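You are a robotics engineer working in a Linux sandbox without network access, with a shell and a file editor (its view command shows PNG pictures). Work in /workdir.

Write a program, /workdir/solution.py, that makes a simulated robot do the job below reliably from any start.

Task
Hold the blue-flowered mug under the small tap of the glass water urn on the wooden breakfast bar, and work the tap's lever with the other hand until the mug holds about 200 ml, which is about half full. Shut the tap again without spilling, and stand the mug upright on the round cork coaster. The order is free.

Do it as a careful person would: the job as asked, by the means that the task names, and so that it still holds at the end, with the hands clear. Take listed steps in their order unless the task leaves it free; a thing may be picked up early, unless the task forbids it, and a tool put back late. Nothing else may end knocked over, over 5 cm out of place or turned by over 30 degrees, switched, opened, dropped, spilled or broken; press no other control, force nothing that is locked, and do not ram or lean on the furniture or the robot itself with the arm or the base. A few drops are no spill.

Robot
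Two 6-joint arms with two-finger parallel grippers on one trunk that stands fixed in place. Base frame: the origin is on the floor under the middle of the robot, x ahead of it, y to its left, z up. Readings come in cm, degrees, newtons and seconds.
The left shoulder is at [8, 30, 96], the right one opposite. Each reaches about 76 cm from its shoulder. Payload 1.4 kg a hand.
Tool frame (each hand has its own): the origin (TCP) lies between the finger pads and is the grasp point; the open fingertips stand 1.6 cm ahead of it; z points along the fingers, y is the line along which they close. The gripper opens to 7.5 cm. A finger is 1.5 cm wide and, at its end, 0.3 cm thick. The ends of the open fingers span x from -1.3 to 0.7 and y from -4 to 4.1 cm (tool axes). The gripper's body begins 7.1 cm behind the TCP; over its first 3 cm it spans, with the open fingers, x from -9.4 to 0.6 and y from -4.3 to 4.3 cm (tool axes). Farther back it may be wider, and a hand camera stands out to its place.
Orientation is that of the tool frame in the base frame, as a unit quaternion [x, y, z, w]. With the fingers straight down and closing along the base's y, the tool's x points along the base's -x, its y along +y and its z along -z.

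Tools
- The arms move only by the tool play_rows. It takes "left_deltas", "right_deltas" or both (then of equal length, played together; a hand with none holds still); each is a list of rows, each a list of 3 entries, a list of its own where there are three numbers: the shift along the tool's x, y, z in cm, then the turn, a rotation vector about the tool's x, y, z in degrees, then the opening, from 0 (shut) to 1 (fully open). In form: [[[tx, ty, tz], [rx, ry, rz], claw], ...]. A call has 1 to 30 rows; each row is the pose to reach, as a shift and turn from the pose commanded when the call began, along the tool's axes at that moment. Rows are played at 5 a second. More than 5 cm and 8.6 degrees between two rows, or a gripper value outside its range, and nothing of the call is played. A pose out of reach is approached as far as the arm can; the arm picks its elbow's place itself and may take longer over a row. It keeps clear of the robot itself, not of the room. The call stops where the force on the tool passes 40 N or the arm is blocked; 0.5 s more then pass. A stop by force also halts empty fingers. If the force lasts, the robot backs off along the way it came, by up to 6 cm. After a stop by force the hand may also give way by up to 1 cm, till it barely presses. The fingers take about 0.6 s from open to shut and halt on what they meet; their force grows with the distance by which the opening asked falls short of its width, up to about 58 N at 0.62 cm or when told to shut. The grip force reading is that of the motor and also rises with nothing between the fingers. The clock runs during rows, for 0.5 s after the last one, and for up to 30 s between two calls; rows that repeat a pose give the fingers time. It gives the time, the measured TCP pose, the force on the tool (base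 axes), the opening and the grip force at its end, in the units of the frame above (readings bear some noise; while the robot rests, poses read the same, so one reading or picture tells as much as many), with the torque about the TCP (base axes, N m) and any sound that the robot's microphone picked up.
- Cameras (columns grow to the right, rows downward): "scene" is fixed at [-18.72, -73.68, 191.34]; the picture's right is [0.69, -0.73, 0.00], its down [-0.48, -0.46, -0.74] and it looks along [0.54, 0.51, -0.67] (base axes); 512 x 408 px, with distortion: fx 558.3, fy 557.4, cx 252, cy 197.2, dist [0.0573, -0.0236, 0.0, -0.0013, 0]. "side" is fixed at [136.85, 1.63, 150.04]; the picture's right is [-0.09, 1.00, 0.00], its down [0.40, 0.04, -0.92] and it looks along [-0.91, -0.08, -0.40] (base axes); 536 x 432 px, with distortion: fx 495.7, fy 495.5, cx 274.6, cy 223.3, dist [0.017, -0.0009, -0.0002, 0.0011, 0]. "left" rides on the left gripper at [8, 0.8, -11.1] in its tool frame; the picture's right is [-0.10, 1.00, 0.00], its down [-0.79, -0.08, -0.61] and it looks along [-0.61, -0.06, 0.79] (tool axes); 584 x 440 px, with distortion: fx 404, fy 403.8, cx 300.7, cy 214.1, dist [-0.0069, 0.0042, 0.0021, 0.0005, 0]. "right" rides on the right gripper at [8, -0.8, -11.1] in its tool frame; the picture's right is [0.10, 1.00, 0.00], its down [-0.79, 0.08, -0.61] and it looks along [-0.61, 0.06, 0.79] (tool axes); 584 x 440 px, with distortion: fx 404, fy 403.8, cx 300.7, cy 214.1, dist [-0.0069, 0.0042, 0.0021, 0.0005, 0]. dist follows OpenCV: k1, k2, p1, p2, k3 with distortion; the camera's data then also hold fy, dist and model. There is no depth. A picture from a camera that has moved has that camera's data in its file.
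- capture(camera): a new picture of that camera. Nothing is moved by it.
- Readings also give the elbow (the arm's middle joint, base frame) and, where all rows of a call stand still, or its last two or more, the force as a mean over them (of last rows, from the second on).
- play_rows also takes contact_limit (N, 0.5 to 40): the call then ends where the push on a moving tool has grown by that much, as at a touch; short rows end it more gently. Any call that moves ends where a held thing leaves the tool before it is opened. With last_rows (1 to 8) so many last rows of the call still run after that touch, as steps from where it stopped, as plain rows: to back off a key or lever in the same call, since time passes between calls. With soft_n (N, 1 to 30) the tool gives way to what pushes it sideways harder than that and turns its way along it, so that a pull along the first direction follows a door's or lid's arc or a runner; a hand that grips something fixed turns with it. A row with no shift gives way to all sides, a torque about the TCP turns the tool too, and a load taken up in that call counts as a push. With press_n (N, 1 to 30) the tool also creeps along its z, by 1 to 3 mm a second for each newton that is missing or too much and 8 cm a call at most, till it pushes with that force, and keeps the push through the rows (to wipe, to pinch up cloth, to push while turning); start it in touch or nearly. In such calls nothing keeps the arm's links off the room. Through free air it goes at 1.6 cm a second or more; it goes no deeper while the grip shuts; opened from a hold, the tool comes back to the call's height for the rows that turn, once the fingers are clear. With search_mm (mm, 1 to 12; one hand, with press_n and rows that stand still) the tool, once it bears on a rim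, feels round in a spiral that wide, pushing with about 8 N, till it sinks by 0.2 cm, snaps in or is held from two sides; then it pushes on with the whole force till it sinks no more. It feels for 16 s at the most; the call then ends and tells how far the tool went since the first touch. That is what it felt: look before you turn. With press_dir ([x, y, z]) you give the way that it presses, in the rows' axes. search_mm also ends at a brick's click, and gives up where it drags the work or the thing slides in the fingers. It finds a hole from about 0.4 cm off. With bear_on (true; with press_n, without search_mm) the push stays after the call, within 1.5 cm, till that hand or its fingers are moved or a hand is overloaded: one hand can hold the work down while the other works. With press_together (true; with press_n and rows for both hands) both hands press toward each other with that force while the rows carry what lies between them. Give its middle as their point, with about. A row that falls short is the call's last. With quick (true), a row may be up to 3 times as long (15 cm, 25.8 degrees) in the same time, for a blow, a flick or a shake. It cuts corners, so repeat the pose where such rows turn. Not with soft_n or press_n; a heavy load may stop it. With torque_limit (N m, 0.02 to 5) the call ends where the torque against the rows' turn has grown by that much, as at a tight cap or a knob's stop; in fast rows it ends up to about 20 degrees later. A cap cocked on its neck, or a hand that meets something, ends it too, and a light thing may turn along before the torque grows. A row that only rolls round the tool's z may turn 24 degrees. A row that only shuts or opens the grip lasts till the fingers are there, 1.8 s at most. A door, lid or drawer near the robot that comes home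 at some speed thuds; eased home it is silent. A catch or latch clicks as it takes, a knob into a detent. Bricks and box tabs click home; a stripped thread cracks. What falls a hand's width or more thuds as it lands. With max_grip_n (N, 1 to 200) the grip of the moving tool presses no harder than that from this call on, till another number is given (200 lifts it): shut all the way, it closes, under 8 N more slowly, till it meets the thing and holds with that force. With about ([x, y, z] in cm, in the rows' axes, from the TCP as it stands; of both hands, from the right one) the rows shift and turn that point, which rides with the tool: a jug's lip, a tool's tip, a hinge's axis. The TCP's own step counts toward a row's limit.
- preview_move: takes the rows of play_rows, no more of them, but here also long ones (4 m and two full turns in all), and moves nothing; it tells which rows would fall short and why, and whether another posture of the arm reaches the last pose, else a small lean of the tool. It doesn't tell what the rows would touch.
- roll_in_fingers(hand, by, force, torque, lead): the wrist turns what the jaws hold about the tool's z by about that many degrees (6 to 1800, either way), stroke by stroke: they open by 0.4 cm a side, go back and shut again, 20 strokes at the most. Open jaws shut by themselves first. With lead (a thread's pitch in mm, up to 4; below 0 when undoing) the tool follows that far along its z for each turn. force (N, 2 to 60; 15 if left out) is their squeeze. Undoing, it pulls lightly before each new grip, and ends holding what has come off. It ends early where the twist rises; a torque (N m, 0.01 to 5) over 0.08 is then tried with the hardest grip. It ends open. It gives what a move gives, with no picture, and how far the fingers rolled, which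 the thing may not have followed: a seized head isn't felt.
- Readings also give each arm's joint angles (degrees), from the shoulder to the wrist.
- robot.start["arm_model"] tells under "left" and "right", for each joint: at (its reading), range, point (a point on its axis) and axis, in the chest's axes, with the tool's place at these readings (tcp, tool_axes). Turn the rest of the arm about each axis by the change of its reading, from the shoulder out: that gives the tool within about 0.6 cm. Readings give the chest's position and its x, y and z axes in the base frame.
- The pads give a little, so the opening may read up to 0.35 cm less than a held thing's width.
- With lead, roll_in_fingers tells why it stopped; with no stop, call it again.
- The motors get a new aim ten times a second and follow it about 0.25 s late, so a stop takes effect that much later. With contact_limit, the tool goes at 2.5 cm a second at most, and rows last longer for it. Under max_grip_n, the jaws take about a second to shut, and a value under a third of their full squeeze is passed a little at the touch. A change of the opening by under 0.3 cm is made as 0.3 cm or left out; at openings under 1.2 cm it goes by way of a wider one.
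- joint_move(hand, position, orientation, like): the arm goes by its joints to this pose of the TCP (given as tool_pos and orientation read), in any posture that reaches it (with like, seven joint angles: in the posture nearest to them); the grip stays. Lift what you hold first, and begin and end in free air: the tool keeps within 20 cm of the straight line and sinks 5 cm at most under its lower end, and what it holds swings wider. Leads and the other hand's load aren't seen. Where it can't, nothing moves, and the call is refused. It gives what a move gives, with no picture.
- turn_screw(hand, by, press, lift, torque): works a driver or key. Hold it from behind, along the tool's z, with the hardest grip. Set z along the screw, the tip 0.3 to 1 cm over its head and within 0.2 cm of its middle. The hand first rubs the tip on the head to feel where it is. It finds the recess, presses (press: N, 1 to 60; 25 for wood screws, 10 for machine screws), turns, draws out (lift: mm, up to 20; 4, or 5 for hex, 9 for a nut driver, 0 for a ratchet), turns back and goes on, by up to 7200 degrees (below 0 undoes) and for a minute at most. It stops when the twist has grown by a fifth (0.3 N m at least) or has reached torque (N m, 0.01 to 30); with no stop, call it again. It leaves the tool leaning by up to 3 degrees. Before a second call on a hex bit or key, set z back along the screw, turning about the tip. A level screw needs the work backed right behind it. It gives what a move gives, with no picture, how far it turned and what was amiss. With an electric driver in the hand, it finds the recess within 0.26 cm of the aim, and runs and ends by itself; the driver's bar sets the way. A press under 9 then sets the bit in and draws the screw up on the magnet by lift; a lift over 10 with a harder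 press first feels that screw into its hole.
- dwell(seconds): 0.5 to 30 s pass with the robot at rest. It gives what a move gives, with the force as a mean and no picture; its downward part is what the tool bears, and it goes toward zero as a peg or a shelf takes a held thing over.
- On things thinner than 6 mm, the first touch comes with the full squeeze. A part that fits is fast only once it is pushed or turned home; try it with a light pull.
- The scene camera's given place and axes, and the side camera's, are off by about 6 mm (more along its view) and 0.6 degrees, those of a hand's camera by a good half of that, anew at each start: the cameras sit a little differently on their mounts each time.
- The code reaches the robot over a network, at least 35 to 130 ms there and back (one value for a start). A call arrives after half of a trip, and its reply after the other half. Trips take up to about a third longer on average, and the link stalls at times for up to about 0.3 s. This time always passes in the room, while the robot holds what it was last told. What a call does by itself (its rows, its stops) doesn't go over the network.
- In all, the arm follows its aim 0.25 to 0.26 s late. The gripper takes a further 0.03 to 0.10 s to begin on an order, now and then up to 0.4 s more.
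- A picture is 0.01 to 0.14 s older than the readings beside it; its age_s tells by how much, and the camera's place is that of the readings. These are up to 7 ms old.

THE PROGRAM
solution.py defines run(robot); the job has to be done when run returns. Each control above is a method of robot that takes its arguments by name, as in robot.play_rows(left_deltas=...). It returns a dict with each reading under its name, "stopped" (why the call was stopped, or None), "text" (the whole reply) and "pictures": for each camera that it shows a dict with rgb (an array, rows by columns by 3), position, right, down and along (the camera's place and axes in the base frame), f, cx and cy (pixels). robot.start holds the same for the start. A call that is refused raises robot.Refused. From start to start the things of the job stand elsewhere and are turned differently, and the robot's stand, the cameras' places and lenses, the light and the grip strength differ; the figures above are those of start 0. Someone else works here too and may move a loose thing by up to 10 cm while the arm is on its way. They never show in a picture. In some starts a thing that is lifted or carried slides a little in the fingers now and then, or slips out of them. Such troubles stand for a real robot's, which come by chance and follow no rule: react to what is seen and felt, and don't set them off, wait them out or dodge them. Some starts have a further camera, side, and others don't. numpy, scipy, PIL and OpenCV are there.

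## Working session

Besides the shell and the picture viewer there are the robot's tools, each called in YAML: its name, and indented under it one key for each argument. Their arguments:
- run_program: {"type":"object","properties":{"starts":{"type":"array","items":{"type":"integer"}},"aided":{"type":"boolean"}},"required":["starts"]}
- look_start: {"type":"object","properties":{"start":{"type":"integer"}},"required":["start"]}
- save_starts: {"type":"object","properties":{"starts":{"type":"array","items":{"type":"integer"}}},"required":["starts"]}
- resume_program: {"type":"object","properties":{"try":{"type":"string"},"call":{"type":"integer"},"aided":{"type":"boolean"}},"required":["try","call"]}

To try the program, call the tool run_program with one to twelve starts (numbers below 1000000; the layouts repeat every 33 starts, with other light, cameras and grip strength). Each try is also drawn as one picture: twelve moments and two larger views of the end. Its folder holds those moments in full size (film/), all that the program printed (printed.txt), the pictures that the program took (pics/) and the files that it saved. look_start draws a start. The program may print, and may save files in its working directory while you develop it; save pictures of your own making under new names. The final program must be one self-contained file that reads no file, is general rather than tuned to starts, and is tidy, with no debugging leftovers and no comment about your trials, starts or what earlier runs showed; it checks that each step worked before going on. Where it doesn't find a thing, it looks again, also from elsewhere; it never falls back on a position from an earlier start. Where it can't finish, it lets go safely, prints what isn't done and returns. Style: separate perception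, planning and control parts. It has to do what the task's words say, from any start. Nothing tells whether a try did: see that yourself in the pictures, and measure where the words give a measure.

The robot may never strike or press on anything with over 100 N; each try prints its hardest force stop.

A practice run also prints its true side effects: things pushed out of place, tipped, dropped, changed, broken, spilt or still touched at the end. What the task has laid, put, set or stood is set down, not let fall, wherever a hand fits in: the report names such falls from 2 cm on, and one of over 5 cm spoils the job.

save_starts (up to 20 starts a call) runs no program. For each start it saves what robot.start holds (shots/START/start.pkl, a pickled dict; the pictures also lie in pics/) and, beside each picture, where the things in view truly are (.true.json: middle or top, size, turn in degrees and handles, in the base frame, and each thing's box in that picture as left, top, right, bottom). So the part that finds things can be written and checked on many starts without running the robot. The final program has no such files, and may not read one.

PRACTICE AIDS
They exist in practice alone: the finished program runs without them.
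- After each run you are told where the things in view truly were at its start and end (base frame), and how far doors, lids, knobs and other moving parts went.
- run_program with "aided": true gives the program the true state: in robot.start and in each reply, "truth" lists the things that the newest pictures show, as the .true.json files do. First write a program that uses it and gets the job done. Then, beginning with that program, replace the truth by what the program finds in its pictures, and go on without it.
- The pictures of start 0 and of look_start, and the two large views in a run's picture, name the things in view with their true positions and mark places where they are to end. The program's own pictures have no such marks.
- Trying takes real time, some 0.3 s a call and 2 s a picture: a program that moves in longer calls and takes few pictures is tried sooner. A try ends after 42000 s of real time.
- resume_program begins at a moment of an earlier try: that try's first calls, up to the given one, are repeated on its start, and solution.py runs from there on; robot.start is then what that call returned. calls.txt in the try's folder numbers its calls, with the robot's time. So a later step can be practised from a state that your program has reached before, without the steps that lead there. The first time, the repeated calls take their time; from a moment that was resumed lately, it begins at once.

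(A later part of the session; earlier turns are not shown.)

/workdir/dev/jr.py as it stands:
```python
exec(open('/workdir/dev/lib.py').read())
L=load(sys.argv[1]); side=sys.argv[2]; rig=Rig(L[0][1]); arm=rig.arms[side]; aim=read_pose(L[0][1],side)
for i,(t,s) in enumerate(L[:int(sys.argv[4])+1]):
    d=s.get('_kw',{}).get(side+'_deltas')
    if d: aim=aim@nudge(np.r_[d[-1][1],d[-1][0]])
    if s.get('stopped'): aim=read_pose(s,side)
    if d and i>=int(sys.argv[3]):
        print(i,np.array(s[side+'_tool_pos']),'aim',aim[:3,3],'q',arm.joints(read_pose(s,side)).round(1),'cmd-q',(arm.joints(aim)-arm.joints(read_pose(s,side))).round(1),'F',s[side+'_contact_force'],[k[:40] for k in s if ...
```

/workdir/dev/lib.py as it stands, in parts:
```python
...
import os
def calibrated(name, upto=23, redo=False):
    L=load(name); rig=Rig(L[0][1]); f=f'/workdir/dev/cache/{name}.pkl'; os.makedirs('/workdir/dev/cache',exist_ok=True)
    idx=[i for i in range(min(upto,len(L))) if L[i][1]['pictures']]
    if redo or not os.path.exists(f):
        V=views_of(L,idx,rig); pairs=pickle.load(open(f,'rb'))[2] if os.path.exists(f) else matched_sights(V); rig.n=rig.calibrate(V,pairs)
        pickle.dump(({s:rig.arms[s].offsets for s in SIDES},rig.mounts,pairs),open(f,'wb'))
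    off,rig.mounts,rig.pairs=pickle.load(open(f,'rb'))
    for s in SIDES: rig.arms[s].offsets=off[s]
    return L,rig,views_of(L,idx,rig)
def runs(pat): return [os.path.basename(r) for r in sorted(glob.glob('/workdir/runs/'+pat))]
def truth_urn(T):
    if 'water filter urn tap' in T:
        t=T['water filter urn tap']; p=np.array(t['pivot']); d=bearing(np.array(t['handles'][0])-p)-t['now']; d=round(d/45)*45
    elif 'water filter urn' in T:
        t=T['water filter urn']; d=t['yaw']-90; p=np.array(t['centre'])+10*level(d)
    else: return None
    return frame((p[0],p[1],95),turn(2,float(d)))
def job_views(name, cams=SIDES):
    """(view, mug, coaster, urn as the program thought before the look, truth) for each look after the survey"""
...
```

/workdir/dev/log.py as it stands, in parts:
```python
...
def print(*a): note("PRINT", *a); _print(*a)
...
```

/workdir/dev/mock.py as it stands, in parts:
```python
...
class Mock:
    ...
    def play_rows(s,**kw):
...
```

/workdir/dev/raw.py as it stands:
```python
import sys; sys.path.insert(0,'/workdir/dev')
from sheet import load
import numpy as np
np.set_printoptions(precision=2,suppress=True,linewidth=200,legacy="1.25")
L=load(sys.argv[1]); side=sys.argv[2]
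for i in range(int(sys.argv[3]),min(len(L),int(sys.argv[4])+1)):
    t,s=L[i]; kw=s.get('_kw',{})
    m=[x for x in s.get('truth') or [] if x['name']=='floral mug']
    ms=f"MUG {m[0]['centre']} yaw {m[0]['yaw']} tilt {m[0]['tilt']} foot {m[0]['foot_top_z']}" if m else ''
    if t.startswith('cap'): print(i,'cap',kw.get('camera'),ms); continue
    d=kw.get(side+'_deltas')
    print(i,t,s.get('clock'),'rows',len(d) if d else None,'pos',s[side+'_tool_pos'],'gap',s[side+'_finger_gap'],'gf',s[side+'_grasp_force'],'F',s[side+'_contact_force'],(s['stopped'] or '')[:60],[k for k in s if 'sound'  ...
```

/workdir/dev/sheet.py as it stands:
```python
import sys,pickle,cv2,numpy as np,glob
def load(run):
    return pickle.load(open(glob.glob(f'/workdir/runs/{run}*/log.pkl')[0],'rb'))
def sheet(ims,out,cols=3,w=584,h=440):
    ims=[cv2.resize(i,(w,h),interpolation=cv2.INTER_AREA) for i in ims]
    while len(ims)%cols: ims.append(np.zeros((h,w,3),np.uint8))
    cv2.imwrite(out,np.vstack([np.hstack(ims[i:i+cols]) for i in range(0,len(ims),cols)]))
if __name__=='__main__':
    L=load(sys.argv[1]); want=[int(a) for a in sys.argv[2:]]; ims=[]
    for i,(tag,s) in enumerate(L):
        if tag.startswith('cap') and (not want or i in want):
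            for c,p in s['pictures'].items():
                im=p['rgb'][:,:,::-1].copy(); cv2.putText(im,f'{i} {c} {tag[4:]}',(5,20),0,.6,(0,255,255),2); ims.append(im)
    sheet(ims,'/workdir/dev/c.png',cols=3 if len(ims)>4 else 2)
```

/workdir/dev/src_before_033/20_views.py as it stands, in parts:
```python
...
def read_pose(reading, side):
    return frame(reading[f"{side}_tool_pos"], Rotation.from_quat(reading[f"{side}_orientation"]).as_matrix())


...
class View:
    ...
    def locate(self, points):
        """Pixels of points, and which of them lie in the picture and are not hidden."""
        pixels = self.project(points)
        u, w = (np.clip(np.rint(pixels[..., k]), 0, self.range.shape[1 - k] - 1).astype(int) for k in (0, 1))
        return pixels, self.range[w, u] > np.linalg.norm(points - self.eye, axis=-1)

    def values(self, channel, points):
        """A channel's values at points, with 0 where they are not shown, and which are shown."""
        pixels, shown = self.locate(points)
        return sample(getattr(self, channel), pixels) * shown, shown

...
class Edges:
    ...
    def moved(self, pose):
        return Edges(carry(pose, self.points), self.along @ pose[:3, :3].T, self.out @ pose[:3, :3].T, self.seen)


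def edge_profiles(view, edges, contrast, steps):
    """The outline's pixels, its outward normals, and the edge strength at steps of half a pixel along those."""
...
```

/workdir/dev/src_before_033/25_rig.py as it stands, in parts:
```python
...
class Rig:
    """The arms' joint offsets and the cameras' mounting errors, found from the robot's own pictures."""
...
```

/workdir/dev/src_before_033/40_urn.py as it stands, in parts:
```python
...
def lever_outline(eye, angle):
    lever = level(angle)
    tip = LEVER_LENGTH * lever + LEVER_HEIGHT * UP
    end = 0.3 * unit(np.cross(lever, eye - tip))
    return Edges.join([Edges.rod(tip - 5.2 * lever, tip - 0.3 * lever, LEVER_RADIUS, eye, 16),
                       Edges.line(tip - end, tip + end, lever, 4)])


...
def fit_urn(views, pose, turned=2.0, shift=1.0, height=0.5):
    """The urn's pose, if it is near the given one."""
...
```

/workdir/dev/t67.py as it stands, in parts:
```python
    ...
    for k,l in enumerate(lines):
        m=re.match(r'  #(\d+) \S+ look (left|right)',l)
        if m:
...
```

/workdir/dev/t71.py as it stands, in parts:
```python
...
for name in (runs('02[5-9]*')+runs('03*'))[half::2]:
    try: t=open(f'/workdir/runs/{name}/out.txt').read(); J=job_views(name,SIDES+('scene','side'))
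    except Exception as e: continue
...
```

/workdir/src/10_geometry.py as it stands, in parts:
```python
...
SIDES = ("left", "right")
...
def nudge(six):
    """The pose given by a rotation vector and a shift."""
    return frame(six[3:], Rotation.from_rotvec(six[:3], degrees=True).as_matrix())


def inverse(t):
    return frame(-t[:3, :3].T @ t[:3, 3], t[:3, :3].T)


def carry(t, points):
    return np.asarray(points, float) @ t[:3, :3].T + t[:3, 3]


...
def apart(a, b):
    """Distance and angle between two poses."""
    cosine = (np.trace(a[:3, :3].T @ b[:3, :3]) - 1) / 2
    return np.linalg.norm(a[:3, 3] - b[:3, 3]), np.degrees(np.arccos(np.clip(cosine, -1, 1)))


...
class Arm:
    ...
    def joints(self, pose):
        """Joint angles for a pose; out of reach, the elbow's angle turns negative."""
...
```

```bash
cd /workdir/dev; python3 jr.py 033_start175 right 150 161; python3 raw.py 033_start175 right 157 158 | cut -c1-250| head -30; echo; python3 jr.py 033_start186 right 140 164; echo; python3 jr.py 033_start173 left 215 228; python3 - <<'E'
exec(open('/workdir/dev/lib.py').read())
for n,i in (('033_start175',158),('033_start186',161),('033_start173',225)):
    L=load(n); print(L[i][1]['text'][:900]); print(len(next(iter(L[i][1]['_kw'].values()))))
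E
```

```text
150 [ 53.92   9.8  104.59] aim [ 54.22  10.24 111.13] q [ 32.6  35.9  55.9  19.5  31.  -13.1] cmd-q [-0.2 -3.3 -0.8 -6.9  1.6 -0.2] F [10.5, 6.7, -1.4] []
153 [ 52.25  10.83 104.46] aim [ 52.65  11.53 111.48] q [38.6 30.4 65.7 12.2 11.7 -4.2] cmd-q [ 0.2 -3.1 -1.2 -7.2  0.3  0. ] F [8.1, 6.0, -2.6] []
155 [ 51.96  13.65 105.19] aim [ 52.72  14.67 110.9 ] q [45.4 33.5 60.2 13.2 -8.2  3.4] cmd-q [ 0.3 -1.  -2.7 -6.1 -0.7  0.3] F [-4.2, -4.8, -5.4] []
157 [ 51.98  13.67 105.1 ] aim [ 52.48  14.34 111.49] q [45.4 33.5 60.7 12.5 -8.1  3.3] cmd-q [ 0.2 -2.4 -1.2 -7.3 -0.6  0. ] F [4.2, 4.3, -2.9] []
158 [ 51.8   13.52 102.88] aim [ 51.8   13.52 102.88] q [45.5 34.  64.1  9.7 -8.2  3.4] cmd-q [0. 0. 0. 0. 0. 0.] F [-2.6, -0.8, -1.0] []
159 [ 51.85  13.54 102.85] aim [ 51.95  13.66 102.19] q [45.4 34.2 63.5 10.4 -8.2  3.5] cmd-q [ 0.   0.9 -0.5  0.4 -0.  -0.1] F [-5.8, -6.0, -1.9] []
160 [ 51.9   13.56 102.83] aim [ 51.88  13.59 101.52] q [45.4 34.2 63.7  9.9 -8.3  3.5] cmd-q [ 0.   0.9  0.6 -0.3  0.1 -0.1] F [0.1, -1.1, 2.3] []
161 [ 51.92  13.61 102.64] aim [ 51.88  13.59 101.52] q [45.4 34.4 63.8  9.7 -8.3  3.5] cmd-q [ 0.   0.7  0.5 -0.2  0.1 -0.1] F [-2.6, -3.0, 0.4] []
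157 play_rows 264.5 rows 2 pos [51.98, 13.67, 105.1] gap 0.78 gf 51.1 F [4.2, 4.3, -2.9]  [] MUG [56.6, 16.5, 102.0] yaw -144.0 tilt 1 foot [96.9, 107.1]
158 play_rows 267.0 rows 7 pos [51.8, 13.52, 102.88] gap 0.8 gf 50.8 F [-2.6, -0.8, -1.0] stopped in row 7 (right hand): the arm was blocked; the comm [] MUG [56.5, 16.3, 100.0] yaw -144.0 tilt 0 foot [95.0, 105.1]

149 [ 63.4 -14.7 104.7] aim [ 63.79 -14.24 109.59] q [  5.6  32.9  58.   26.   41.9 -27.2] cmd-q [ 0.1 -2.4 -1.5 -4.1  1.3  0. ] F [4.0, 0.7, -3.5] []
150 [ 63.42 -14.69 104.77] aim [ 63.82 -14.2  109.88] q [  5.7  32.9  57.9  26.   41.7 -27.1] cmd-q [ 0.1 -2.5 -1.5 -4.5  1.6 -0.1] F [1.1, -0.3, -5.6] []
151 [ 63.46 -14.7  104.9 ] aim [ 63.85 -14.17 110.18] q [  5.6  32.9  57.6  26.2  41.8 -27.2] cmd-q [ 0.1 -2.7 -1.3 -5.   1.6  0. ] F [0.8, 0.5, -6.9] []
152 [ 63.44 -14.65 104.93] aim [ 63.85 -14.16 110.27] q [  5.6  32.9  57.8  25.8  42.  -27. ] cmd-q [ 0.1 -2.6 -1.5 -4.8  1.5 -0.1] F [3.5, 0.8, -5.2] []
161 [ 60.12 -10.96 103.09] aim [ 60.12 -10.96 103.09] q [ 16.   22.3  78.3  10.9  14.3 -10.3] cmd-q [0. 0. 0. 0. 0. 0.] F [-1.0, -0.8, -1.0] []
162 [ 60.05 -11.14 102.84] aim [ 59.63 -11.13 103.08] q [ 15.8  21.3  82.8   4.4  14.4 -10.1] cmd-q [ 0.1 -1.   0.9 -0.   0.1 -0. ] F [7.5, 2.7, 2.3] []
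163 [ 60.07 -11.01 102.76] aim [ 59.68 -11.12 102.5 ] q [ 15.9  21.3  83.4   3.1  14.5 -10. ] cmd-q [-0.  -0.5  0.5  0.8  0.1 -0.1] F [1.6, -0.3, 0.3] []
164 [ 60.33 -10.93 103.26] aim [ 59.68 -11.12 102.5 ] q [ 15.9  21.3  83.5   1.5  14.6 -10. ] cmd-q [-0.  -0.5  0.5  2.4  0.  -0.1] F [3.1, 1.7, 0.5] []

215 [ 59.21   3.42 104.98] aim [ 60.59   3.2  109.72] q [-32.9  29.9  60.8  24.5  26.8 -13.9] cmd-q [ 0.3 -0.9 -2.6 -5.   0.9  0.1] F [-6.4, 3.7, -7.1] []
217 [ 62.97   7.24 105.5 ] aim [ 64.26   7.15 110.43] q [-26.5  33.3  54.5  26.4  20.6 -11.2] cmd-q [ 0.2 -1.1 -2.2 -5.6  1.   0.4] F [-10.6, 5.8, -7.7] []
219 [ 67.31  11.81 105.96] aim [ 68.59  11.7  111.44] q [-18.   38.   46.9  27.1   6.6  -3.5] cmd-q [ 0.3 -1.1 -2.5 -5.8 -0.1  0.1] F [-8.5, 2.3, -6.4] []
221 [ 70.54  14.93 106.16] aim [ 71.7   14.93 111.67] q [-11.8  45.1  35.   31.2  -5.9   2.1] cmd-q [ 0.4 -1.  -2.8 -5.6 -0.9  0.3] F [-11.2, 1.2, -7.8] []
223 [ 70.56  14.9  106.18] aim [ 71.69  14.93 111.68] q [-11.7  45.1  34.9  31.2  -6.3   2.1] cmd-q [ 0.4 -1.1 -2.7 -5.6 -0.8  0.2] F [-9.5, 1.1, -7.5] []
224 [ 70.72  14.98 105.22] aim [ 71.81  15.   110.72] q [-11.4  45.6  35.9  30.2  -7.2   2.6] cmd-q [ 0.3 -1.6 -1.7 -6.1 -0.4  0.1] F [0.9, -1.2, -2.6] []
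225 [ 69.93  15.13 103.63] aim [ 69.93  15.13 103.63] q [-11.6  45.8  36.1  33.6  -6.4   2.6] cmd-q [0. 0. 0. 0. 0. 0.] F [-1.6, 1.2, -0.1] []
226 [ 69.68  15.32 103.48] aim [ 69.47  15.29 104.25] q [-11.4  42.5  44.3  26.2  -6.6   2.3] cmd-q [ 0.  -0.9  0.4 -0.1 -0.3 -0.1] F [7.6, -1.5, 1.7] []
227 [ 69.69  15.32 103.45] aim [ 69.48  15.29 104.05] q [-11.4  42.5  44.3  26.1  -6.6   2.3] cmd-q [ 0.  -1.   0.8 -0.5 -0.3 -0.1] F [7.5, -2.1, 1.2] []
228 [ 70.15  15.22 104.26] aim [ 69.48  15.29 104.05] q [-11.4  42.3  44.8  23.5  -6.7   2.3] cmd-q [ 0.  -0.8  0.4  2.2 -0.2 -0.1] F [7.6, -1.4, 1.0] []
clock: 267.0
left_tool_pos: [30.75, 40.47, 109.92]
left_orientation: [-0.017, 0.927, -0.011, 0.375]
left_contact_force: [0.5, -0.2, -0.1]
left_ft_torque: [-0.02, -0.01, -0.05]
left_finger_gap: 2.98
left_grasp_force: 0.1
left_joint angles: [-33.5, -22.5, 0.0, 102.2, 61.6, 67.0, -23.2]
left_elbow: [-0.7, 25.5, 120.41]
right_tool_pos: [51.8, 13.52, 102.88]
right_orientation: [-0.25, 0.767, 0.19, 0.559]
right_contact_force: [-2.6, -0.8, -1.0]
right_ft_torque: [-0.08, 0.13, 0.02]
right_finger_gap: 0.8
right_grasp_force: 50.8
right_joint angles: [45.5, 34.0, 0.0, 77.8, -4.0, 98.2, 3.4]
right_elbow: [17.82, -18.01, 117.91]
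right joints allow a turn about the tool's z of: [110.0, -120.0]
chest position: [-0.01, 0.0, 95.99]
chest axes: [[1.0, 0.0, 0.0001], [0.0, 1.0, 0.0], [-0.0001, 0.0, 1.0]]
stops so far: 1
stopped in row 7 (right hand): the arm was blocked; the commanded pose is now the measur
7
clock: 285.8
left_tool_pos: [31.95, 41.25, 110.16]
left_orientation: [0.003, 0.919, 0.006, 0.395]
left_contact_force: [0.4, -0.5, -0.6]
left_ft_torque: [0.0, 0.02, 0.01]
left_finger_gap: 2.98
left_grasp_force: 0.2
left_joint angles: [-33.2, -22.0, 0.0, 102.8, 57.7, 67.0, -24.8]
left_elbow: [-0.6, 25.7, 120.5]
right_tool_pos: [60.12, -10.96, 103.09]
right_orientation: [-0.255, 0.783, 0.131, 0.553]
right_contact_force: [-1.0, -0.8, -1.0]
right_ft_torque: [-0.03, 0.06, 0.02]
right_finger_gap: 0.78
right_grasp_force: 56.8
right_joint angles: [16.0, 22.3, 0.0, 92.1, -2.9, 75.7, -10.3]
right_elbow: [17.52, -26.71, 120.39]
right joints allow a turn about the tool's z of: [130.0, -100.0]
chest position: [-0.01, -0.0, 95.99]
chest axes: [[1.0, 0.0, 0.0], [0.0, 1.0, 0.0], [0.0, 0.0, 1.0]]
stops so far: 1
stopped in row 10 (right hand): the arm was blocked; the commanded pose is now the measured on
10
clock: 356.0
left_tool_pos: [69.93, 15.13, 103.63]
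left_orientation: [0.134, 0.834, -0.089, 0.527]
left_contact_force: [-1.6, 1.2, -0.1]
left_ft_torque: [-0.02, 0.04, 0.03]
left_finger_gap: 0.74
left_grasp_force: 51.7
left_joint angles: [11.6, 45.7, 0.0, 50.2, 19.6, 83.5, -2.5]
left_elbow: [26.51, 25.81, 114.4]
right_tool_pos: [31.0, -40.95, 109.56]
right_orientation: [-0.014, 0.929, 0.0, 0.369]
right_contact_force: [-0.6, -0.1, 0.7]
right_ft_torque: [0.02, 0.01, 0.03]
right_finger_gap: 4.44
right_grasp_force: 0.0
right_joint angles: [-33.3, -21.4, 0.0, 102.0, 61.5, 67.3, -27.1]
right_elbow: [-0.4, -25.78, 120.61]
left joints allow a turn about the tool's z of: [110.0, -120.0]
chest position: [-0.01, -0.01, 95.99]
chest axes: [[1.0, 0.0, 0.0], [0.0, 1.0, 0.0], [0.0, 0.0, 1.0]]
stops so far: 1
stopped in row 2 (left hand): the arm was blocked; the commanded pose is now the measured one
2
```

```bash
cd /workdir/dev; grep -h "^   lever" ../runs/02[5-9]*/out.txt ../runs/03*/out.txt | awk '{print $2, $3}' | sort -k2 -n | head -24 | tr '\n' ';'; echo; grep -h "^   lever" ../runs/02[5-9]*/out.txt ../runs/03*/out.txt | awk '{print $2}' | sort -n | uniq -c | tr '\n' ';'; python3 sheet.py 033_start162 112 127 129
```

```text
0.0 0.64;8.0 0.68;36.0 0.7;31.0 0.71;-4.0 0.72;5.0 0.72;-1.0 0.78;-1.0 0.79;0.0 0.79;0.0 0.81;0.0 0.82;-1.0 0.83;0.0 0.83;0.0 0.85;0.0 0.86;1.0 0.86;-3.0 0.87;0.0 0.87;0.0 0.87;0.0 0.87;0.0 0.87;-5.0 0.88;1.0 0.88;0.0 0.89;
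      1 -6.0;      1 -5.0;      1 -4.0;      1 -3.0;      6 -1.0;    116 0.0;      6 1.0;      1 5.0;      1 8.0;      1 31.0;      1 36.0;
```

```bash
cd /workdir/dev; cat > t73.py <<'E'
exec(open('/workdir/dev/lib.py').read())
rows=[]
for name in runs('02[3-9]*')+runs('03*'):
    try: L=load(name)
    except Exception: continue
    rig=Rig(L[0][1])
    for side in SIDES:
        arm=rig.arms[side]; aim=read_pose(L[0][1],side); prev=aim
        for i,(t,s) in enumerate(L):
            if t!='play_rows': continue
            d=s.get('_kw',{}).get(side+'_deltas'); aim0=aim
            if d: aim=aim@nudge(np.r_[d[-1][1],d[-1][0]])
            P=read_pose(s,side); far,ang=apart(aim,P); st=(s.get('stopped') or '')
            if d and (far>4.5 and not st or 'blocked' in st):
                rows.append(dict(name=name,side=side,i=i,far=far,ang=ang,n=len(d),st=st,dq=arm.joints(aim)-arm.joints(P),dq0=arm.joints(aim0)-arm.joints(prev),far0=apart(aim0,prev)[0],ang0=apart(aim0,prev)[1],cmd=(aim-aim0)[:3,3],cq=arm.joints(aim)-arm.joints(aim0),moved=(P-prev)[:3,3],dt=s['clock']-clock))
            if st: aim=P
            prev=P; clock=s['clock']
pickle.dump(rows,open('t73.pkl','wb'))
ok=[r for r in rows if not r['st']]
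print(len(ok))
f=lambda r:f"{r['name']} {r['side'][0]} {r['i']} n{r['n']} dt {r['dt']:.1f} far0 {r['far0']:.1f} {r['ang0']:.1f} far {r['far']:.1f} {r['ang']:.1f} dq0 {r['dq0'].round(1)} cq {r['cq'].round(1)} dq {r['dq'].round(1)} cmd {r['cmd'].round(1)}"
for r in sorted(ok,key=lambda r:-np.abs(r['dq']).max())[:10]: print(f(r))
print('STOPS')
for r in rows:
    if r['st']: print(f(r),r['st'][:20])
E
python3 t73.py
```

```text
Traceback (most recent call last):
  File "/workdir/dev/t73.py", line 6, in <module>
    rig=Rig(L[0][1])
  File "/workdir/src/25_rig.py", line 59, in __init__
    self.seats = {side: inverse(read_pose(start, side)) @ View(side, start["pictures"][side]).given for side in SIDES}
                                                                     ~~~~~~~~~~~~~~~~~^^^^^^
KeyError: 'left'
```

View /workdir/dev/c.png

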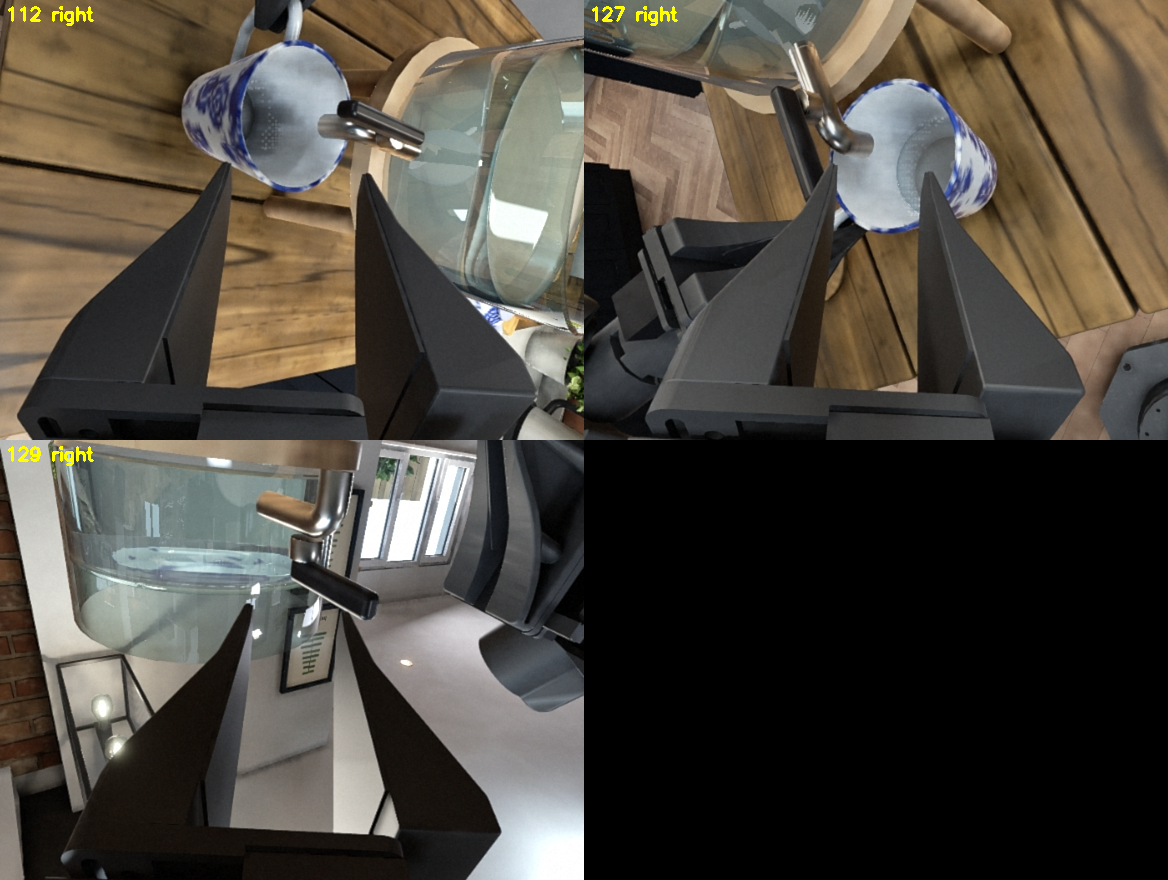

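```bash
cd /workdir/dev; sed -i 's/    try: L=load(name)$/    try: L=load(name); rig=Rig(L[0][1])/; /^    rig=Rig/d' t73.py; python3 t73.py
```

```text
356
029_start111 l 167 n2 dt 1.0 far0 4.0 3.5 far 5.0 4.1 dq0 [ -0.2  11.2 -40.   13.8  -1.2   0.2] cq [-0.  -1.8  1.1 -1.  -1.8  1.3] dq [ -0.1  11.4 -41.1  15.   -1.3  -0.1] cmd [-0.6 -0.   2.3]
029_start111 l 172 n2 dt 1.1 far0 5.0 4.1 far 5.1 4.0 dq0 [ -0.3   4.9 -16.9   7.7  -0.7  -0.6] cq [-0.1 -0.4  0.7 -0.5  0.4 -0.2] dq [ -0.4   5.  -17.5   8.4  -0.2  -0.4] cmd [ 0. -0.  0.]
029_start111 l 170 n6 dt 1.8 far0 3.0 1.6 far 5.0 4.1 dq0 [ -0.1  11.8 -41.   14.7  -0.8  -0.2] cq [ -2.1 -10.8  31.9 -13.    6.8  -5.5] dq [ -0.3   4.9 -16.9   7.7  -0.7  -0.6] cmd [-0.7 -0.8  1.8]
029_start111 l 201 n10 dt 2.7 far0 5.3 5.0 far 4.5 4.3 dq0 [ -0.3   3.  -14.    6.6  -0.3   0.7] cq [ 3.6  1.9 -2.2 -2.1  4.2 -3. ] dq [ -0.3   4.2 -14.7   7.   -0.1   1.1] cmd [ 3.7  3.7 -0. ]
029_start111 l 204 n2 dt 0.9 far0 4.7 4.6 far 6.2 6.6 dq0 [ -0.3   3.7 -14.1   6.6  -0.2   1. ] cq [-0.  -2.1  1.6 -0.5 -0.4  1.1] dq [ -0.4   2.4 -14.1   6.3  -0.3   1.6] cmd [-0.6  0.1  1.2]
029_start111 l 203 n2 dt 1.0 far0 4.5 4.3 far 4.7 4.6 dq0 [ -0.3   4.2 -14.7   7.   -0.1   1.1] cq [-0.  -0.5  0.6 -0.4  0.  -0.1] dq [ -0.3   3.7 -14.1   6.6  -0.2   1. ] cmd [-0.1  0.   0.2]
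029_start111 l 199 n10 dt 2.6 far0 4.4 4.1 far 5.3 5.0 dq0 [ -0.2   3.9 -14.1   7.   -1.4   0.7] cq [ 4.3  0.2 -1.5 -0.7  2.5 -1.6] dq [ -0.3   3.  -14.    6.6  -0.3   0.7] cmd [3.3 4.1 0.9]
029_start111 l 186 n20 dt 4.6 far0 5.1 4.4 far 5.6 4.9 dq0 [ -0.1   3.  -13.2   5.5  -0.9  -0.5] cq [-0.  -0.1 -0.5 -0.8 -0.3  0. ] dq [ -0.2   3.  -13.9   5.8  -0.9  -0.5] cmd [ 0.1 -0.1  0.7]
029_start111 l 187 n13 dt 3.2 far0 5.6 4.9 far 5.8 5.5 dq0 [ -0.2   3.  -13.9   5.8  -0.9  -0.5] cq [-0.  -0.1 -0.3 -0.4 -0.1  0. ] dq [ -0.1   2.9 -13.8   5.3  -1.1  -0.3] cmd [ 0.  -0.1  0.4]
029_start111 l 176 n4 dt 1.5 far0 5.1 4.0 far 5.1 4.4 dq0 [ -0.4   5.  -17.6   8.4  -0.3  -0.3] cq [ 0.5 -6.6 12.  -5.7 -0.6 -0.1] dq [ -0.1   2.9 -13.    5.5  -0.9  -0.5] cmd [-0.8  1.1  0. ]
STOPS
029_start107 l 222 n2 dt 1.6 far0 7.7 11.9 far 10.3 16.5 dq0 [-0.1 -3.3 -1.5 -7.   0.5 -0.1] cq [ 1.1 -0.3 -1.1  1.4 -1.3 -0.5] dq [ 0.5 -3.4 -3.3 -9.8  0.2 -0.3] cmd [0.1 0.9 0.6] stopped in row 2 (le
032_start140 l 314 n2 dt 1.4 far0 6.9 10.8 far 8.5 14.3 dq0 [ 0.1 -2.5 -1.7 -6.6 -0.3  0.5] cq [-0.  -0.1  0.2 -0.3  0.   0.1] dq [ 0.2 -2.8 -1.9 -9.6 -0.4  0.3] cmd [-0.  -0.   0.1] stopped in row 2 (le
033_start173 l 225 n2 dt 1.5 far0 5.6 9.4 far 9.1 14.1 dq0 [ 0.3 -1.6 -1.7 -6.1 -0.4  0.1] cq [-0.3 -1.8 -0.6  1.5  1.2 -0.3] dq [ 0.2 -3.6 -2.5 -8.1 -0.  -0.2] cmd [-0.7  0.1  2. ] stopped in row 2 (le
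033_start175 r 158 n7 dt 2.5 far0 6.4 10.8 far 6.0 11.0 dq0 [ 0.2 -2.4 -1.2 -7.3 -0.6  0. ] cq [ 0.   1.5  3.  -3.6 -0.  -0. ] dq [ 0.2 -1.3 -1.5 -8.1 -0.4 -0. ] cmd [ 0.2  0.3 -2.8] stopped in row 7 (ri
033_start186 r 161 n10 dt 3.9 far0 5.3 9.0 far 8.2 14.4 dq0 [ 0.1 -2.5 -1.6 -4.7  1.6 -0.1] cq [ 10.7 -10.9  20.3 -20.  -28.9  17.1] dq [ 0.4 -3.  -1.6 -9.9  0.3  0.2] cmd [-2.4  4.1  0.8] stopped in row 10 (r
```

```bash
cd /workdir/dev; cat > t74.py <<'E'
exec(open('/workdir/dev/lib.py').read())
import re
rows=[]; half=int(sys.argv[1]); A=np.arange(-50,51,1.0)
for name in (runs('02[5-9]*')+runs('03*'))[half::2]:
    try: t=open(f'/workdir/runs/{name}/out.txt').read(); J=job_views(name)
    except Exception as e: continue
    if 'calibrate' not in t: continue
    lines=t.split('\n'); want={}
    for k,l in enumerate(lines):
        m=re.match(r'  #(\d+) \S+ look (left|right)',l)
        if m and k+3<len(lines) and 'fit_urn [' in lines[k+1]: want[int(m[1])]='tap' if 'fit_mug' in lines[k+2] else 'close'
    urn=None
    for v,mug,co,u0,T in J:
        if v.i not in want: continue
        urn=u0 if urn is None else urn
        u=fit_urn([v],urn) if want[v.i]=='tap' else fit_urn([v],urn,turned=0.7,shift=0.5,height=0.4)
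        if u is None: print('none',name,v.i,want[v.i]); continue
        urn=u; S=[]; V=[]
        for a in A:
            e=lever_outline(carry(inverse(urn),v.eye),a).moved(urn)
            st=np.minimum(edge_profiles(v,e,any_edge,np.arange(-1,1.1,0.5))[2],2).mean(1); S.append(st); V.append(v.locate(e.points)[1])
        rows.append((name,v.i,want[v.i],np.array(S),np.array(V),T.get('water filter urn tap',{}).get('now')))
pickle.dump(rows,open(f't74_{half}.pkl','wb'))
E
(OMP_NUM_THREADS=1 python3 t74.py 0 & OMP_NUM_THREADS=1 python3 t74.py 1; wait)
python3 - <<'E'
import pickle,numpy as np
np.set_printoptions(precision=2,suppress=True,linewidth=200)
R=pickle.load(open('t74_0.pkl','rb'))+pickle.load(open('t74_1.pkl','rb')); A=np.arange(-50,51,1.0)
for kind in ('tap','close'):
    r=[x for x in R if x[2]==kind]; print(kind,len(r))
    for x in r:
        sc=(x[3]*x[4]).mean(1); w=A>=-6; b=A[w][sc[w].argmax()]
        if abs(b)>2: print(x[:2],b,sc[w].max().round(2),sc[np.abs(A)<=2].max().round(2),x[4][50].mean().round(2),x[5])
    print(' best pct',np.percentile([(x[3]*x[4]).mean(1)[np.abs(A)<=2].max() for x in r],[0,2,5,10,50]),'vis',np.percentile([x[4][50].mean() for x in r],[0,2,5,10,50]))
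    for th in (6,10,20,35):
        print(' margin',th,np.percentile([(lambda sc: sc[np.abs(A)<=2].max()-sc[np.abs(A+th)<=2].max())((x[3]*x[4]).mean(1)) for x in r],[0,2,5,10,25,50]))
E
```

```text
tap 194
('031_start136', 103) -5.0 0.88 0.87 1.0 -0.0
('032_start140', 142) 3.0 0.82 0.77 1.0 0.0
('032_start151', 84) -6.0 0.9 0.86 1.0 0.0
('032_start162', 100) 8.0 0.68 0.58 0.78 -0.0
('032_start162', 140) -4.0 0.72 0.61 0.83 -0.0
('033_start153', 106) -3.0 0.87 0.86 1.0 -0.0
('033_start162', 127) 31.0 0.71 0.56 0.72 -0.0
('033_start162', 227) 30.0 0.69 0.51 0.67 -0.0
('026_start48', 106) 4.0 0.95 0.92 1.0 0.0
('029_start107', 105) 4.0 0.81 0.66 1.0 0.0
('029_start107', 107) 5.0 0.72 0.62 1.0 0.0
('033_start184', 70) -6.0 0.94 0.86 1.0 0.0
 best pct [0.51 0.62 0.74 0.82 1.06] vis [0.67 0.77 0.94 1.   1.  ]
 margin 6 [-0.1  -0.03  0.05  0.1   0.27  0.42]
 margin 10 [-0.09  0.02  0.15  0.2   0.34  0.51]
 margin 20 [0.16 0.19 0.31 0.39 0.51 0.61]
 margin 35 [0.15 0.3  0.42 0.53 0.62 0.76]
close 93
('029_start101', 78) 3.0 1.04 1.03 1.0 0.0
('031_start133', 96) 4.0 0.69 0.64 1.0 0.0
('031_start141', 144) -3.0 0.68 0.67 1.0 -0.0
('032_start155', 135) -3.0 0.85 0.83 1.0 0.0
('033_start153', 87) -3.0 1.05 1.05 1.0 0.0
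('025_start22', 175) 4.0 0.62 0.61 1.0 0.0
('025_start22', 194) 3.0 1.07 0.99 1.0 -0.0
('026_start28', 73) -3.0 0.78 0.75 1.0 0.0
('026_start48', 111) 3.0 0.81 0.72 1.0 0.0
('029_start107', 130) -3.0 0.78 0.72 1.0 0.0
('029_start117', 126) -3.0 1.05 1.02 1.0 0.0
('031_start126', 73) -4.0 0.76 0.71 1.0 0.0
('031_start126', 93) -3.0 0.71 0.68 1.0 -0.0
('031_start139', 73) -4.0 0.8 0.78 1.0 0.0
('032_start145', 76) 3.0 0.71 0.67 1.0 -0.0
('032_start149', 124) -4.0 0.65 0.63 1.0 0.0
('032_start163', 139) -3.0 0.88 0.88 1.0 0.0
('033_start161', 142) 3.0 1.05 0.99 1.0 0.0
 best pct [0.61 0.63 0.65 0.68 0.82] vis [0.89 0.98 1.   1.   1.  ]
 margin 6 [-0.06 -0.02 -0.    0.03  0.09  0.16]
 margin 10 [0.13 0.18 0.2  0.21 0.28 0.39]
 margin 20 [0.26 0.29 0.29 0.32 0.39 0.47]
 margin 35 [0.39 0.42 0.44 0.46 0.5  0.57]
```

```bash
cd /workdir/dev; cat > t75.py <<'E'
exec(open('/workdir/dev/lib.py').read())
import pickle
rows=pickle.load(open('t73.pkl','rb'))
ok=[r for r in rows if not r['st'] and r['name']!='029_start111']
f=lambda r:f"{r['name']} {r['side'][0]} {r['i']} n{r['n']} far0 {r['far0']:.1f} {r['ang0']:.1f} far {r['far']:.1f} {r['ang']:.1f} cq {r['cq'].round(1)} dq {r['dq'].round(1)} cmd {r['cmd'].round(1)} moved {r['moved'].round(1)}"
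for r in sorted(ok,key=lambda r:-np.abs(r['dq']).max())[:8]: print(f(r))
print('down')
for r in sorted([r for r in ok if r['cmd'][2]<-1.5],key=lambda r:-r['far'])[:8]: print(f(r))
print('up')
for r in sorted([r for r in ok if r['cmd'][2]>1.2 and r['n']==2],key=lambda r:-r['far'])[:8]: print(f(r))
print('stops')
for r in rows:
    if r['st']: print(f(r))
for n,i in (('033_start175',157),('033_start173',224),('032_start140',313)):
    L=load(n); print({k:v for k,v in L[i][1].items() if k not in('pictures','truth','_kw','text') and not k.startswith(('chest'))})
E
python3 t75.py | cut -c1-900
```

```text
031_start143 l 200 n7 far0 6.6 11.1 far 5.9 11.1 cq [ 0.   0.3  3.7 -4.4 -0.2  0. ] dq [ 0.1 -2.3 -0.5 -8.2 -1.5  0.1] cmd [ 0.2 -0.  -1.7] moved [ 0.1  0.  -1. ]
029_start109 r 47 n7 far0 4.1 6.9 far 5.2 6.8 cq [-0.   1.6 -0.  -1.9 -0.4 -0.2] dq [-0.4  2.5  8.   0.3  1.9  0.3] cmd [ 0.5  0.4 -1.2] moved [ 0.   0.2 -0. ]
033_start192 l 229 n4 far0 6.9 11.3 far 7.1 12.0 cq [-1.4 -4.5  7.3 -3.3  1.2 -0.5] dq [-0.2 -3.3 -0.7 -7.9  0.6 -0.3] cmd [-1.9 -0.6  0. ] moved [-1.9 -0.2 -0.2]
032_start140 r 190 n10 far0 4.1 8.0 far 6.3 11.3 cq [ 11.5  -7.6  11.3 -13.3 -33.5  12.1] dq [ 0.3 -2.3 -1.2 -7.9 -0.3  0.2] cmd [-0.7  3.3  2.1] moved [-0.8  2.9 -0.1]
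032_start151 r 128 n10 far0 3.5 7.5 far 5.4 10.8 cq [ 13.5 -11.5  14.2 -15.  -32.6  15.4] dq [ 0.2 -1.9 -1.  -7.9  0.2  0.1] cmd [-2.3  3.4  1.7] moved [-2.2  3.  -0.3]
033_start192 l 230 n7 far0 7.1 12.0 far 6.4 11.2 cq [ 0.   0.6  3.3 -3.9  0.  -0. ] dq [-0.1 -2.7 -0.7 -7.7  0.4 -0.2] cmd [ 0.3 -0.1 -1.8] moved [ 0.1 -0.1 -1.1]
033_start192 l 193 n8 far0 5.9 9.7 far 5.2 9.9 cq [ 0.   0.8  4.8 -5.2 -0.   0. ] dq [ 0.2 -1.4 -0.8 -7.7 -0.4  0.3] cmd [ 0.1 -0.  -2.7] moved [ 0.1 -0.  -2. ]
031_start143 l 196 n4 far0 6.0 10.6 far 6.9 11.7 cq [ 0.1 -5.1  7.6 -3.1  0.5 -0.5] dq [ 0.2 -3.3 -0.8 -7.7 -1.  -0.5] cmd [-1.8  0.2  0.4] moved [-1.4  0.1 -0.6]
down
025_start21 l 247 n7 far0 6.9 11.3 far 6.9 11.2 cq [ 0.  -0.6  4.7 -4.1 -0.   0. ] dq [ 0.2 -2.8 -1.7 -6.6 -0.5  0.1] cmd [ 0.1 -0.  -1.6] moved [-0.   0.4 -1.5]
029_start109 r 48 n6 far0 5.2 6.8 far 6.7 9.5 cq [0.  1.1 0.  1.9 1.  0.4] dq [-0.6  4.9  0.7  4.3  3.1  1.1] cmd [-0.4 -0.1 -1.6] moved [-0.1  0.1 -0.1]
032_start153 l 243 n7 far0 6.6 10.7 far 6.6 10.6 cq [ 0.  -0.7  4.9 -4.1 -0.   0. ] dq [ 0.1 -3.1 -1.4 -6.1  0.2 -0.3] cmd [ 0.1 -0.  -1.6] moved [ 0.1  0.  -1.6]
031_start126 l 168 n7 far0 6.6 10.8 far 6.5 10.9 cq [ 0.  -1.   5.6 -4.7 -0.  -0.1] dq [ 0.1 -3.2 -0.8 -6.9  0.1 -0.2] cmd [ 0.1 -0.  -1.7] moved [ 0.   0.  -1.5]
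033_start192 l 230 n7 far0 7.1 12.0 far 6.4 11.2 cq [ 0.   0.6  3.3 -3.9  0.  -0. ] dq [-0.1 -2.7 -0.7 -7.7  0.4 -0.2] cmd [ 0.3 -0.1 -1.8] moved [ 0.1 -0.1 -1.1]
031_start138 l 157 n7 far0 6.8 10.4 far 6.2 10.6 cq [ 0.  -0.2  4.3 -4.4 -0.1 -0. ] dq [ 0.1 -2.7 -1.  -6.8 -1.5  0.1] cmd [ 0.1 -0.  -1.6] moved [ 0.1 -0.  -1.1]
033_start186 l 232 n7 far0 6.9 11.0 far 6.1 10.3 cq [ 0.  -1.   5.5 -4.4 -0.   0. ] dq [-0.2 -3.1 -0.5 -6.6  0.6 -0.3] cmd [ 0.1 -0.  -1.6] moved [ 0.  -0.  -0.8]
029_start117 l 185 n7 far0 6.3 10.5 far 6.0 10.5 cq [ 0.  -0.5  4.4 -3.9 -0.   0. ] dq [-0.2 -3.  -0.6 -6.9 -0.3 -0.3] cmd [ 0.1 -0.  -1.6] moved [ 0.1 -0.  -1.3]
up
029_start107 l 205 n2 far0 6.9 11.3 far 6.8 11.4 cq [-0.5 -0.7 -0.8 -0.4  1.3 -1.3] dq [-0.2 -3.  -2.2 -6.1  1.6 -0.3] cmd [-0.2 -0.2  1.4] moved [ 0.2 -0.2  1.5]
031_start109 r 171 n2 far0 4.7 8.4 far 6.6 10.4 cq [-0.6 -1.8  1.  -1.2  0.6  0.1] dq [-0.1 -3.1 -1.5 -5.8  1.4  0.1] cmd [-0.  -0.6  1.6] moved [ 0.3 -0.4 -0.3]
031_start139 l 100 n2 far0 4.9 8.7 far 6.4 10.4 cq [ 0.5 -2.3  2.2 -1.9 -0.9 -0.2] dq [ 0.3 -3.5 -1.  -5.7 -2.2  0. ] cmd [-0.3  0.4  1.6] moved [0.  0.2 0. ]
025_start21 l 239 n2 far0 5.3 9.3 far 6.4 10.6 cq [-0.3 -2.3  2.4 -2.   1.3  0.1] dq [ 0.  -3.4 -0.2 -6.9  0.   0.2] cmd [-0.4  0.1  1.3] moved [ 0.2 -0.1  0.1]
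033_start186 l 216 n2 far0 4.5 8.3 far 6.3 10.8 cq [-0.9 -2.2 -0.1 -1.3  1.4 -0.9] dq [-0.2 -3.5 -1.6 -5.5  1.8 -0.2] cmd [-0.5 -0.4  2.7] moved [ 0.1 -0.3  0.6]
032_start153 l 227 n2 far0 4.6 8.6 far 6.3 11.0 cq [-0.8 -1.9 -0.  -1.   1.6 -1.1] dq [-0.4 -3.1 -1.9 -5.5  2.6 -0.3] cmd [-0.4 -0.2  2.4] moved [ 0.  -0.1  0.5]
029_start117 l 178 n2 far0 5.1 9.0 far 6.3 10.6 cq [-0.2 -2.3  2.4 -2.2  0.3 -0.5] dq [ 0.2 -3.1 -1.1 -6.4  0.1 -0.1] cmd [-0.4 -0.   1.2] moved [ 0.  -0.  -0.2]
033_start153 l 179 n2 far0 5.2 9.3 far 6.3 10.6 cq [-0.  -2.2  0.6 -1.5  1.3 -1. ] dq [ 0.  -3.2 -1.3 -5.9  1.7 -0.3] cmd [-0.1  0.4  2.3] moved [0.3 0.1 1.1]
stops
029_start107 l 222 n2 far0 7.7 11.9 far 10.3 16.5 cq [ 1.1 -0.3 -1.1  1.4 -1.3 -0.5] dq [ 0.5 -3.4 -3.3 -9.8  0.2 -0.3] cmd [0.1 0.9 0.6] moved [-0.9  0.6 -1.9]
032_start140 l 314 n2 far0 6.9 10.8 far 8.5 14.3 cq [-0.  -0.1  0.2 -0.3  0.   0.1] dq [ 0.2 -2.8 -1.9 -9.6 -0.4  0.3] cmd [-0.  -0.   0.1] moved [-0.6  0.1 -1.5]
033_start173 l 225 n2 far0 5.6 9.4 far 9.1 14.1 cq [-0.3 -1.8 -0.6  1.5  1.2 -0.3] dq [ 0.2 -3.6 -2.5 -8.1 -0.  -0.2] cmd [-0.7  0.1  2. ] moved [-0.8  0.2 -1.6]
033_start175 r 158 n7 far0 6.4 10.8 far 6.0 11.0 cq [ 0.   1.5  3.  -3.6 -0.  -0. ] dq [ 0.2 -1.3 -1.5 -8.1 -0.4 -0. ] cmd [ 0.2  0.3 -2.8] moved [-0.2 -0.2 -2.2]
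033_start186 r 161 n10 far0 5.3 9.0 far 8.2 14.4 cq [ 10.7 -10.9  20.3 -20.  -28.9  17.1] dq [ 0.4 -3.  -1.6 -9.9  0.3  0.2] cmd [-2.4  4.1  0.8] moved [-3.3  3.7 -1.9]
{'stopped': None, 'clock': 264.5, 'left_tool_pos': [30.75, 40.49, 109.93], 'left_orientation': [-0.017, 0.926, -0.012, 0.376], 'left_contact_force': [1.1, 0.2, 2.2], 'left_ft_torque': [0.05, 0.07, 0.05], 'left_finger_gap': 2.98, 'left_grasp_force': 0.0, 'left_joint angles': [-33.5, -22.5, 0.0, 102.2, 61.6, 66.9, -23.2], 'left_elbow': [-0.8, 25.5, 120.41], 'right_tool_pos': [51.98, 13.67, 105.1], 'right_orientation': [-0.248, 0.762, 0.194, 0.566], 'right_contact_force': [4.2, 4.3, -2.9], 'right_ft_torque': [-0.16, 0.25, 0.02], 'right_finger_gap': 0.78, 'right_grasp_force': 51.1, 'right_joint angles': [45.4, 33.5, 0.0, 74.5, -1.4, 98.1, 3.4], 'right_elbow': [17.61, -18.2, 118.01], "right joints allow a turn about the tool's z of": [110.0, -120.0]}
{'stopped': None, 'clock': 354.5, 'left_tool_pos': [70.72, 14.98, 105.22], 'left_orientation': [0.136, 0.816, -0.095, 0.555], 'left_contact_force': [0.9, -1.2, -2.6], 'left_ft_torque': [0.13, 0.24, 0.03], 'left_finger_gap': 0.71, 'left_grasp_force': 52.4, 'left_joint angles': [11.5, 45.5, 0.0, 49.9, 16.3, 82.9, -2.6], 'left_elbow': [26.4, 25.9, 114.51], 'right_tool_pos': [30.98, -40.96, 109.56], 'right_orientation': [-0.014, 0.929, 0.0, 0.369], 'right_contact_force': [2.3, 0.3, 1.1], 'right_ft_torque': [-0.02, -0.01, -0.03], 'right_finger_gap': 4.44, 'right_grasp_force': 0.0, 'right_joint angles': [-33.3, -21.4, 0.0, 102.0, 61.5, 67.3, -27.1], 'right_elbow': [-0.4, -25.78, 120.61], "left joints allow a turn about the tool's z of": [110.0, -120.0]}
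{'stopped': None, 'clock': 502.6, 'left_tool_pos': [69.7, 14.4, 105.25], 'left_orientation': [0.123, 0.793, -0.093, 0.589], 'left_contact_force': [-4.2, 0.2, -6.7], 'left_ft_torque': [0.03, 0.17, -0.01], 'left_finger_gap': 0.73, 'left_grasp_force': 52.5, 'left_joint angles': [12.6, 39.1, 0.0, 64.7, 3.0, 85.1, -1.3], 'left_elbow': [24.2, 25.89, 116.49], 'right_tool_pos': [31.01, -41.19, 109.21], 'right_orientation': [-0.01, 0.929, 0.001, 0.369], 'right_contact_force': [0.9, -0.5, 0.0], 'right_ft_torque': [-0.02, -0.05, -0.05], 'right_finger_gap': 4.37, 'right_grasp_force': 0.0, 'right_joint angles': [-33.9, -21.4, 0.0, 102.8, 60.8, 67.0, -27.1], 'right_elbow': [-0.3, -25.7, 120.6], "left joints allow a turn about the tool's z of": [110.0, -120.0]}
```

```bash
cd /workdir; cat > solution.py <<'E'
import numpy as np
from scipy.spatial.transform import Rotation
def run(robot):
    s=robot.start
    def go(dz,n):
        nonlocal s
        R=Rotation.from_quat(s['left_orientation']).as_matrix()
        d=R.T@np.array([0,0,dz])
        t=s['clock']
        s=robot.play_rows(left_deltas=[[d.tolist(),[0,0,0],0.0]]*n)
        print(dz,n,round(s['clock']-t,2),s['left_tool_pos'],s['left_joint angles'],s['left_contact_force'],s['stopped'])
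        return s['stopped']
    for dz,n in [(0,1),(0,2),(0,5),(0,15),(-0.5,2),(0.5,2),(0.2,2),(0.2,2),(0.2,2),(0.2,2),(0.2,2),(0.2,2),(0.2,2),(0.2,2),(0.5,2),(0.5,2),(0.5,2)]:
        if go(dz,n): break
E
```

```text
(no output)
```

resume_program:
  try: "033_start173"
  call: 224

```text
start 173: the program ran to its end; ended at 374 s after 17 calls; force stops 0; side effects: mug is still touched; picture: runs/034_start173/film.png
truly, at the start (base frame, cm): floral mug middle [56.7, -32.7, 100.0], turned -33.0 degrees; cork coaster middle [75.3, 12.9, 95.3], turned -63.0 degrees; water filter urn tap middle [60.4, -7.4, 113.1], turned to 0.0 degrees (shut 0.0, open 80.0)
truly, at the end (base frame, cm): floral mug middle [74.9, 13.4, 105.4], turned 162.0 degrees; cork coaster middle [75.3, 12.9, 95.3], turned -63.0 degrees; water filter urn tap middle [60.4, -7.4, 113.1], turned to -0.0 degrees (shut 0.0, open 80.0); water filter urn middle [68.6, -15.6, 107.5], turned -135.0 degrees
truly, parts that move: water filter urn tap turns from 0 (shut) to 80 (open) degrees: 0 at the start, 0 to 27.7 on the way, -0 at the end
0 1 0.8 [70.71, 15.0, 105.21] [11.5, 45.5, 0.0, 49.9, 16.3, 82.9, -2.6] [1.8, -0.3, -2.9] None
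0 2 0.9 [70.71, 15.0, 105.2] [11.4, 45.5, 0.0, 49.9, 16.3, 82.9, -2.6] [1.6, -1.0, -2.2] None
0 5 1.6 [70.71, 15.01, 105.18] [11.4, 45.5, 0.0, 49.9, 16.3, 82.9, -2.6] [0.9, -1.0, -2.6] None
0 15 3.6 [70.7, 15.02, 105.17] [11.4, 45.5, 0.0, 49.9, 16.3, 82.9, -2.6] [1.9, -0.1, -1.9] None
-0.5 2 0.9 [70.71, 15.03, 104.45] [11.4, 45.6, 0.0, 51.2, 15.4, 82.9, -2.6] [3.7, -1.1, -2.4] None
0.5 2 1.0 [70.65, 15.03, 104.53] [11.4, 45.5, 0.0, 50.9, 15.8, 82.9, -2.6] [-9.4, 2.3, -8.5] None
0.2 2 1.0 [70.64, 15.06, 104.57] [11.4, 45.5, 0.0, 50.9, 15.8, 82.9, -2.6] [-4.3, 0.7, -6.0] None
0.2 2 0.9 [70.62, 15.08, 104.9] [11.4, 45.5, 0.0, 50.3, 16.4, 82.9, -2.6] [-6.3, 0.7, -6.9] None
0.2 2 1.0 [70.62, 15.11, 105.13] [11.4, 45.5, 0.0, 49.8, 16.9, 82.8, -2.6] [-6.7, 1.3, -7.4] None
0.2 2 1.0 [70.58, 15.11, 105.29] [11.4, 45.5, 0.0, 49.4, 17.3, 82.8, -2.6] [-5.8, 1.1, -7.6] None
0.2 2 0.9 [70.6, 15.15, 106.15] [11.3, 45.4, 0.0, 48.1, 18.1, 82.8, -2.6] [-7.9, 1.9, -6.9] None
0.2 2 1.0 [70.52, 15.14, 106.18] [11.3, 45.4, 0.0, 47.8, 18.6, 82.8, -2.6] [-9.0, 2.3, -6.8] None
0.2 2 1.0 [70.49, 15.12, 106.42] [11.4, 45.4, 0.0, 47.3, 19.0, 82.8, -2.6] [-8.1, 1.5, -6.7] None
0.2 2 1.0 [70.53, 15.13, 106.84] [11.4, 45.7, 0.0, 46.0, 19.9, 82.8, -2.6] [-1.0, -1.1, -3.2] None
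0.5 2 0.9 [70.41, 15.13, 107.29] [11.4, 45.8, 0.0, 44.7, 21.1, 82.8, -2.6] [-8.8, 1.2, -7.8] None
0.5 2 1.0 [70.42, 15.15, 107.97] [11.4, 46.1, 0.0, 42.8, 22.5, 82.8, -2.6] [-9.6, 1.3, -7.6] None
0.5 2 0.9 [70.31, 15.24, 108.28] [11.3, 46.5, 0.0, 41.2, 24.1, 82.8, -2.6] [-17.8, 3.6, -10.9] None
```

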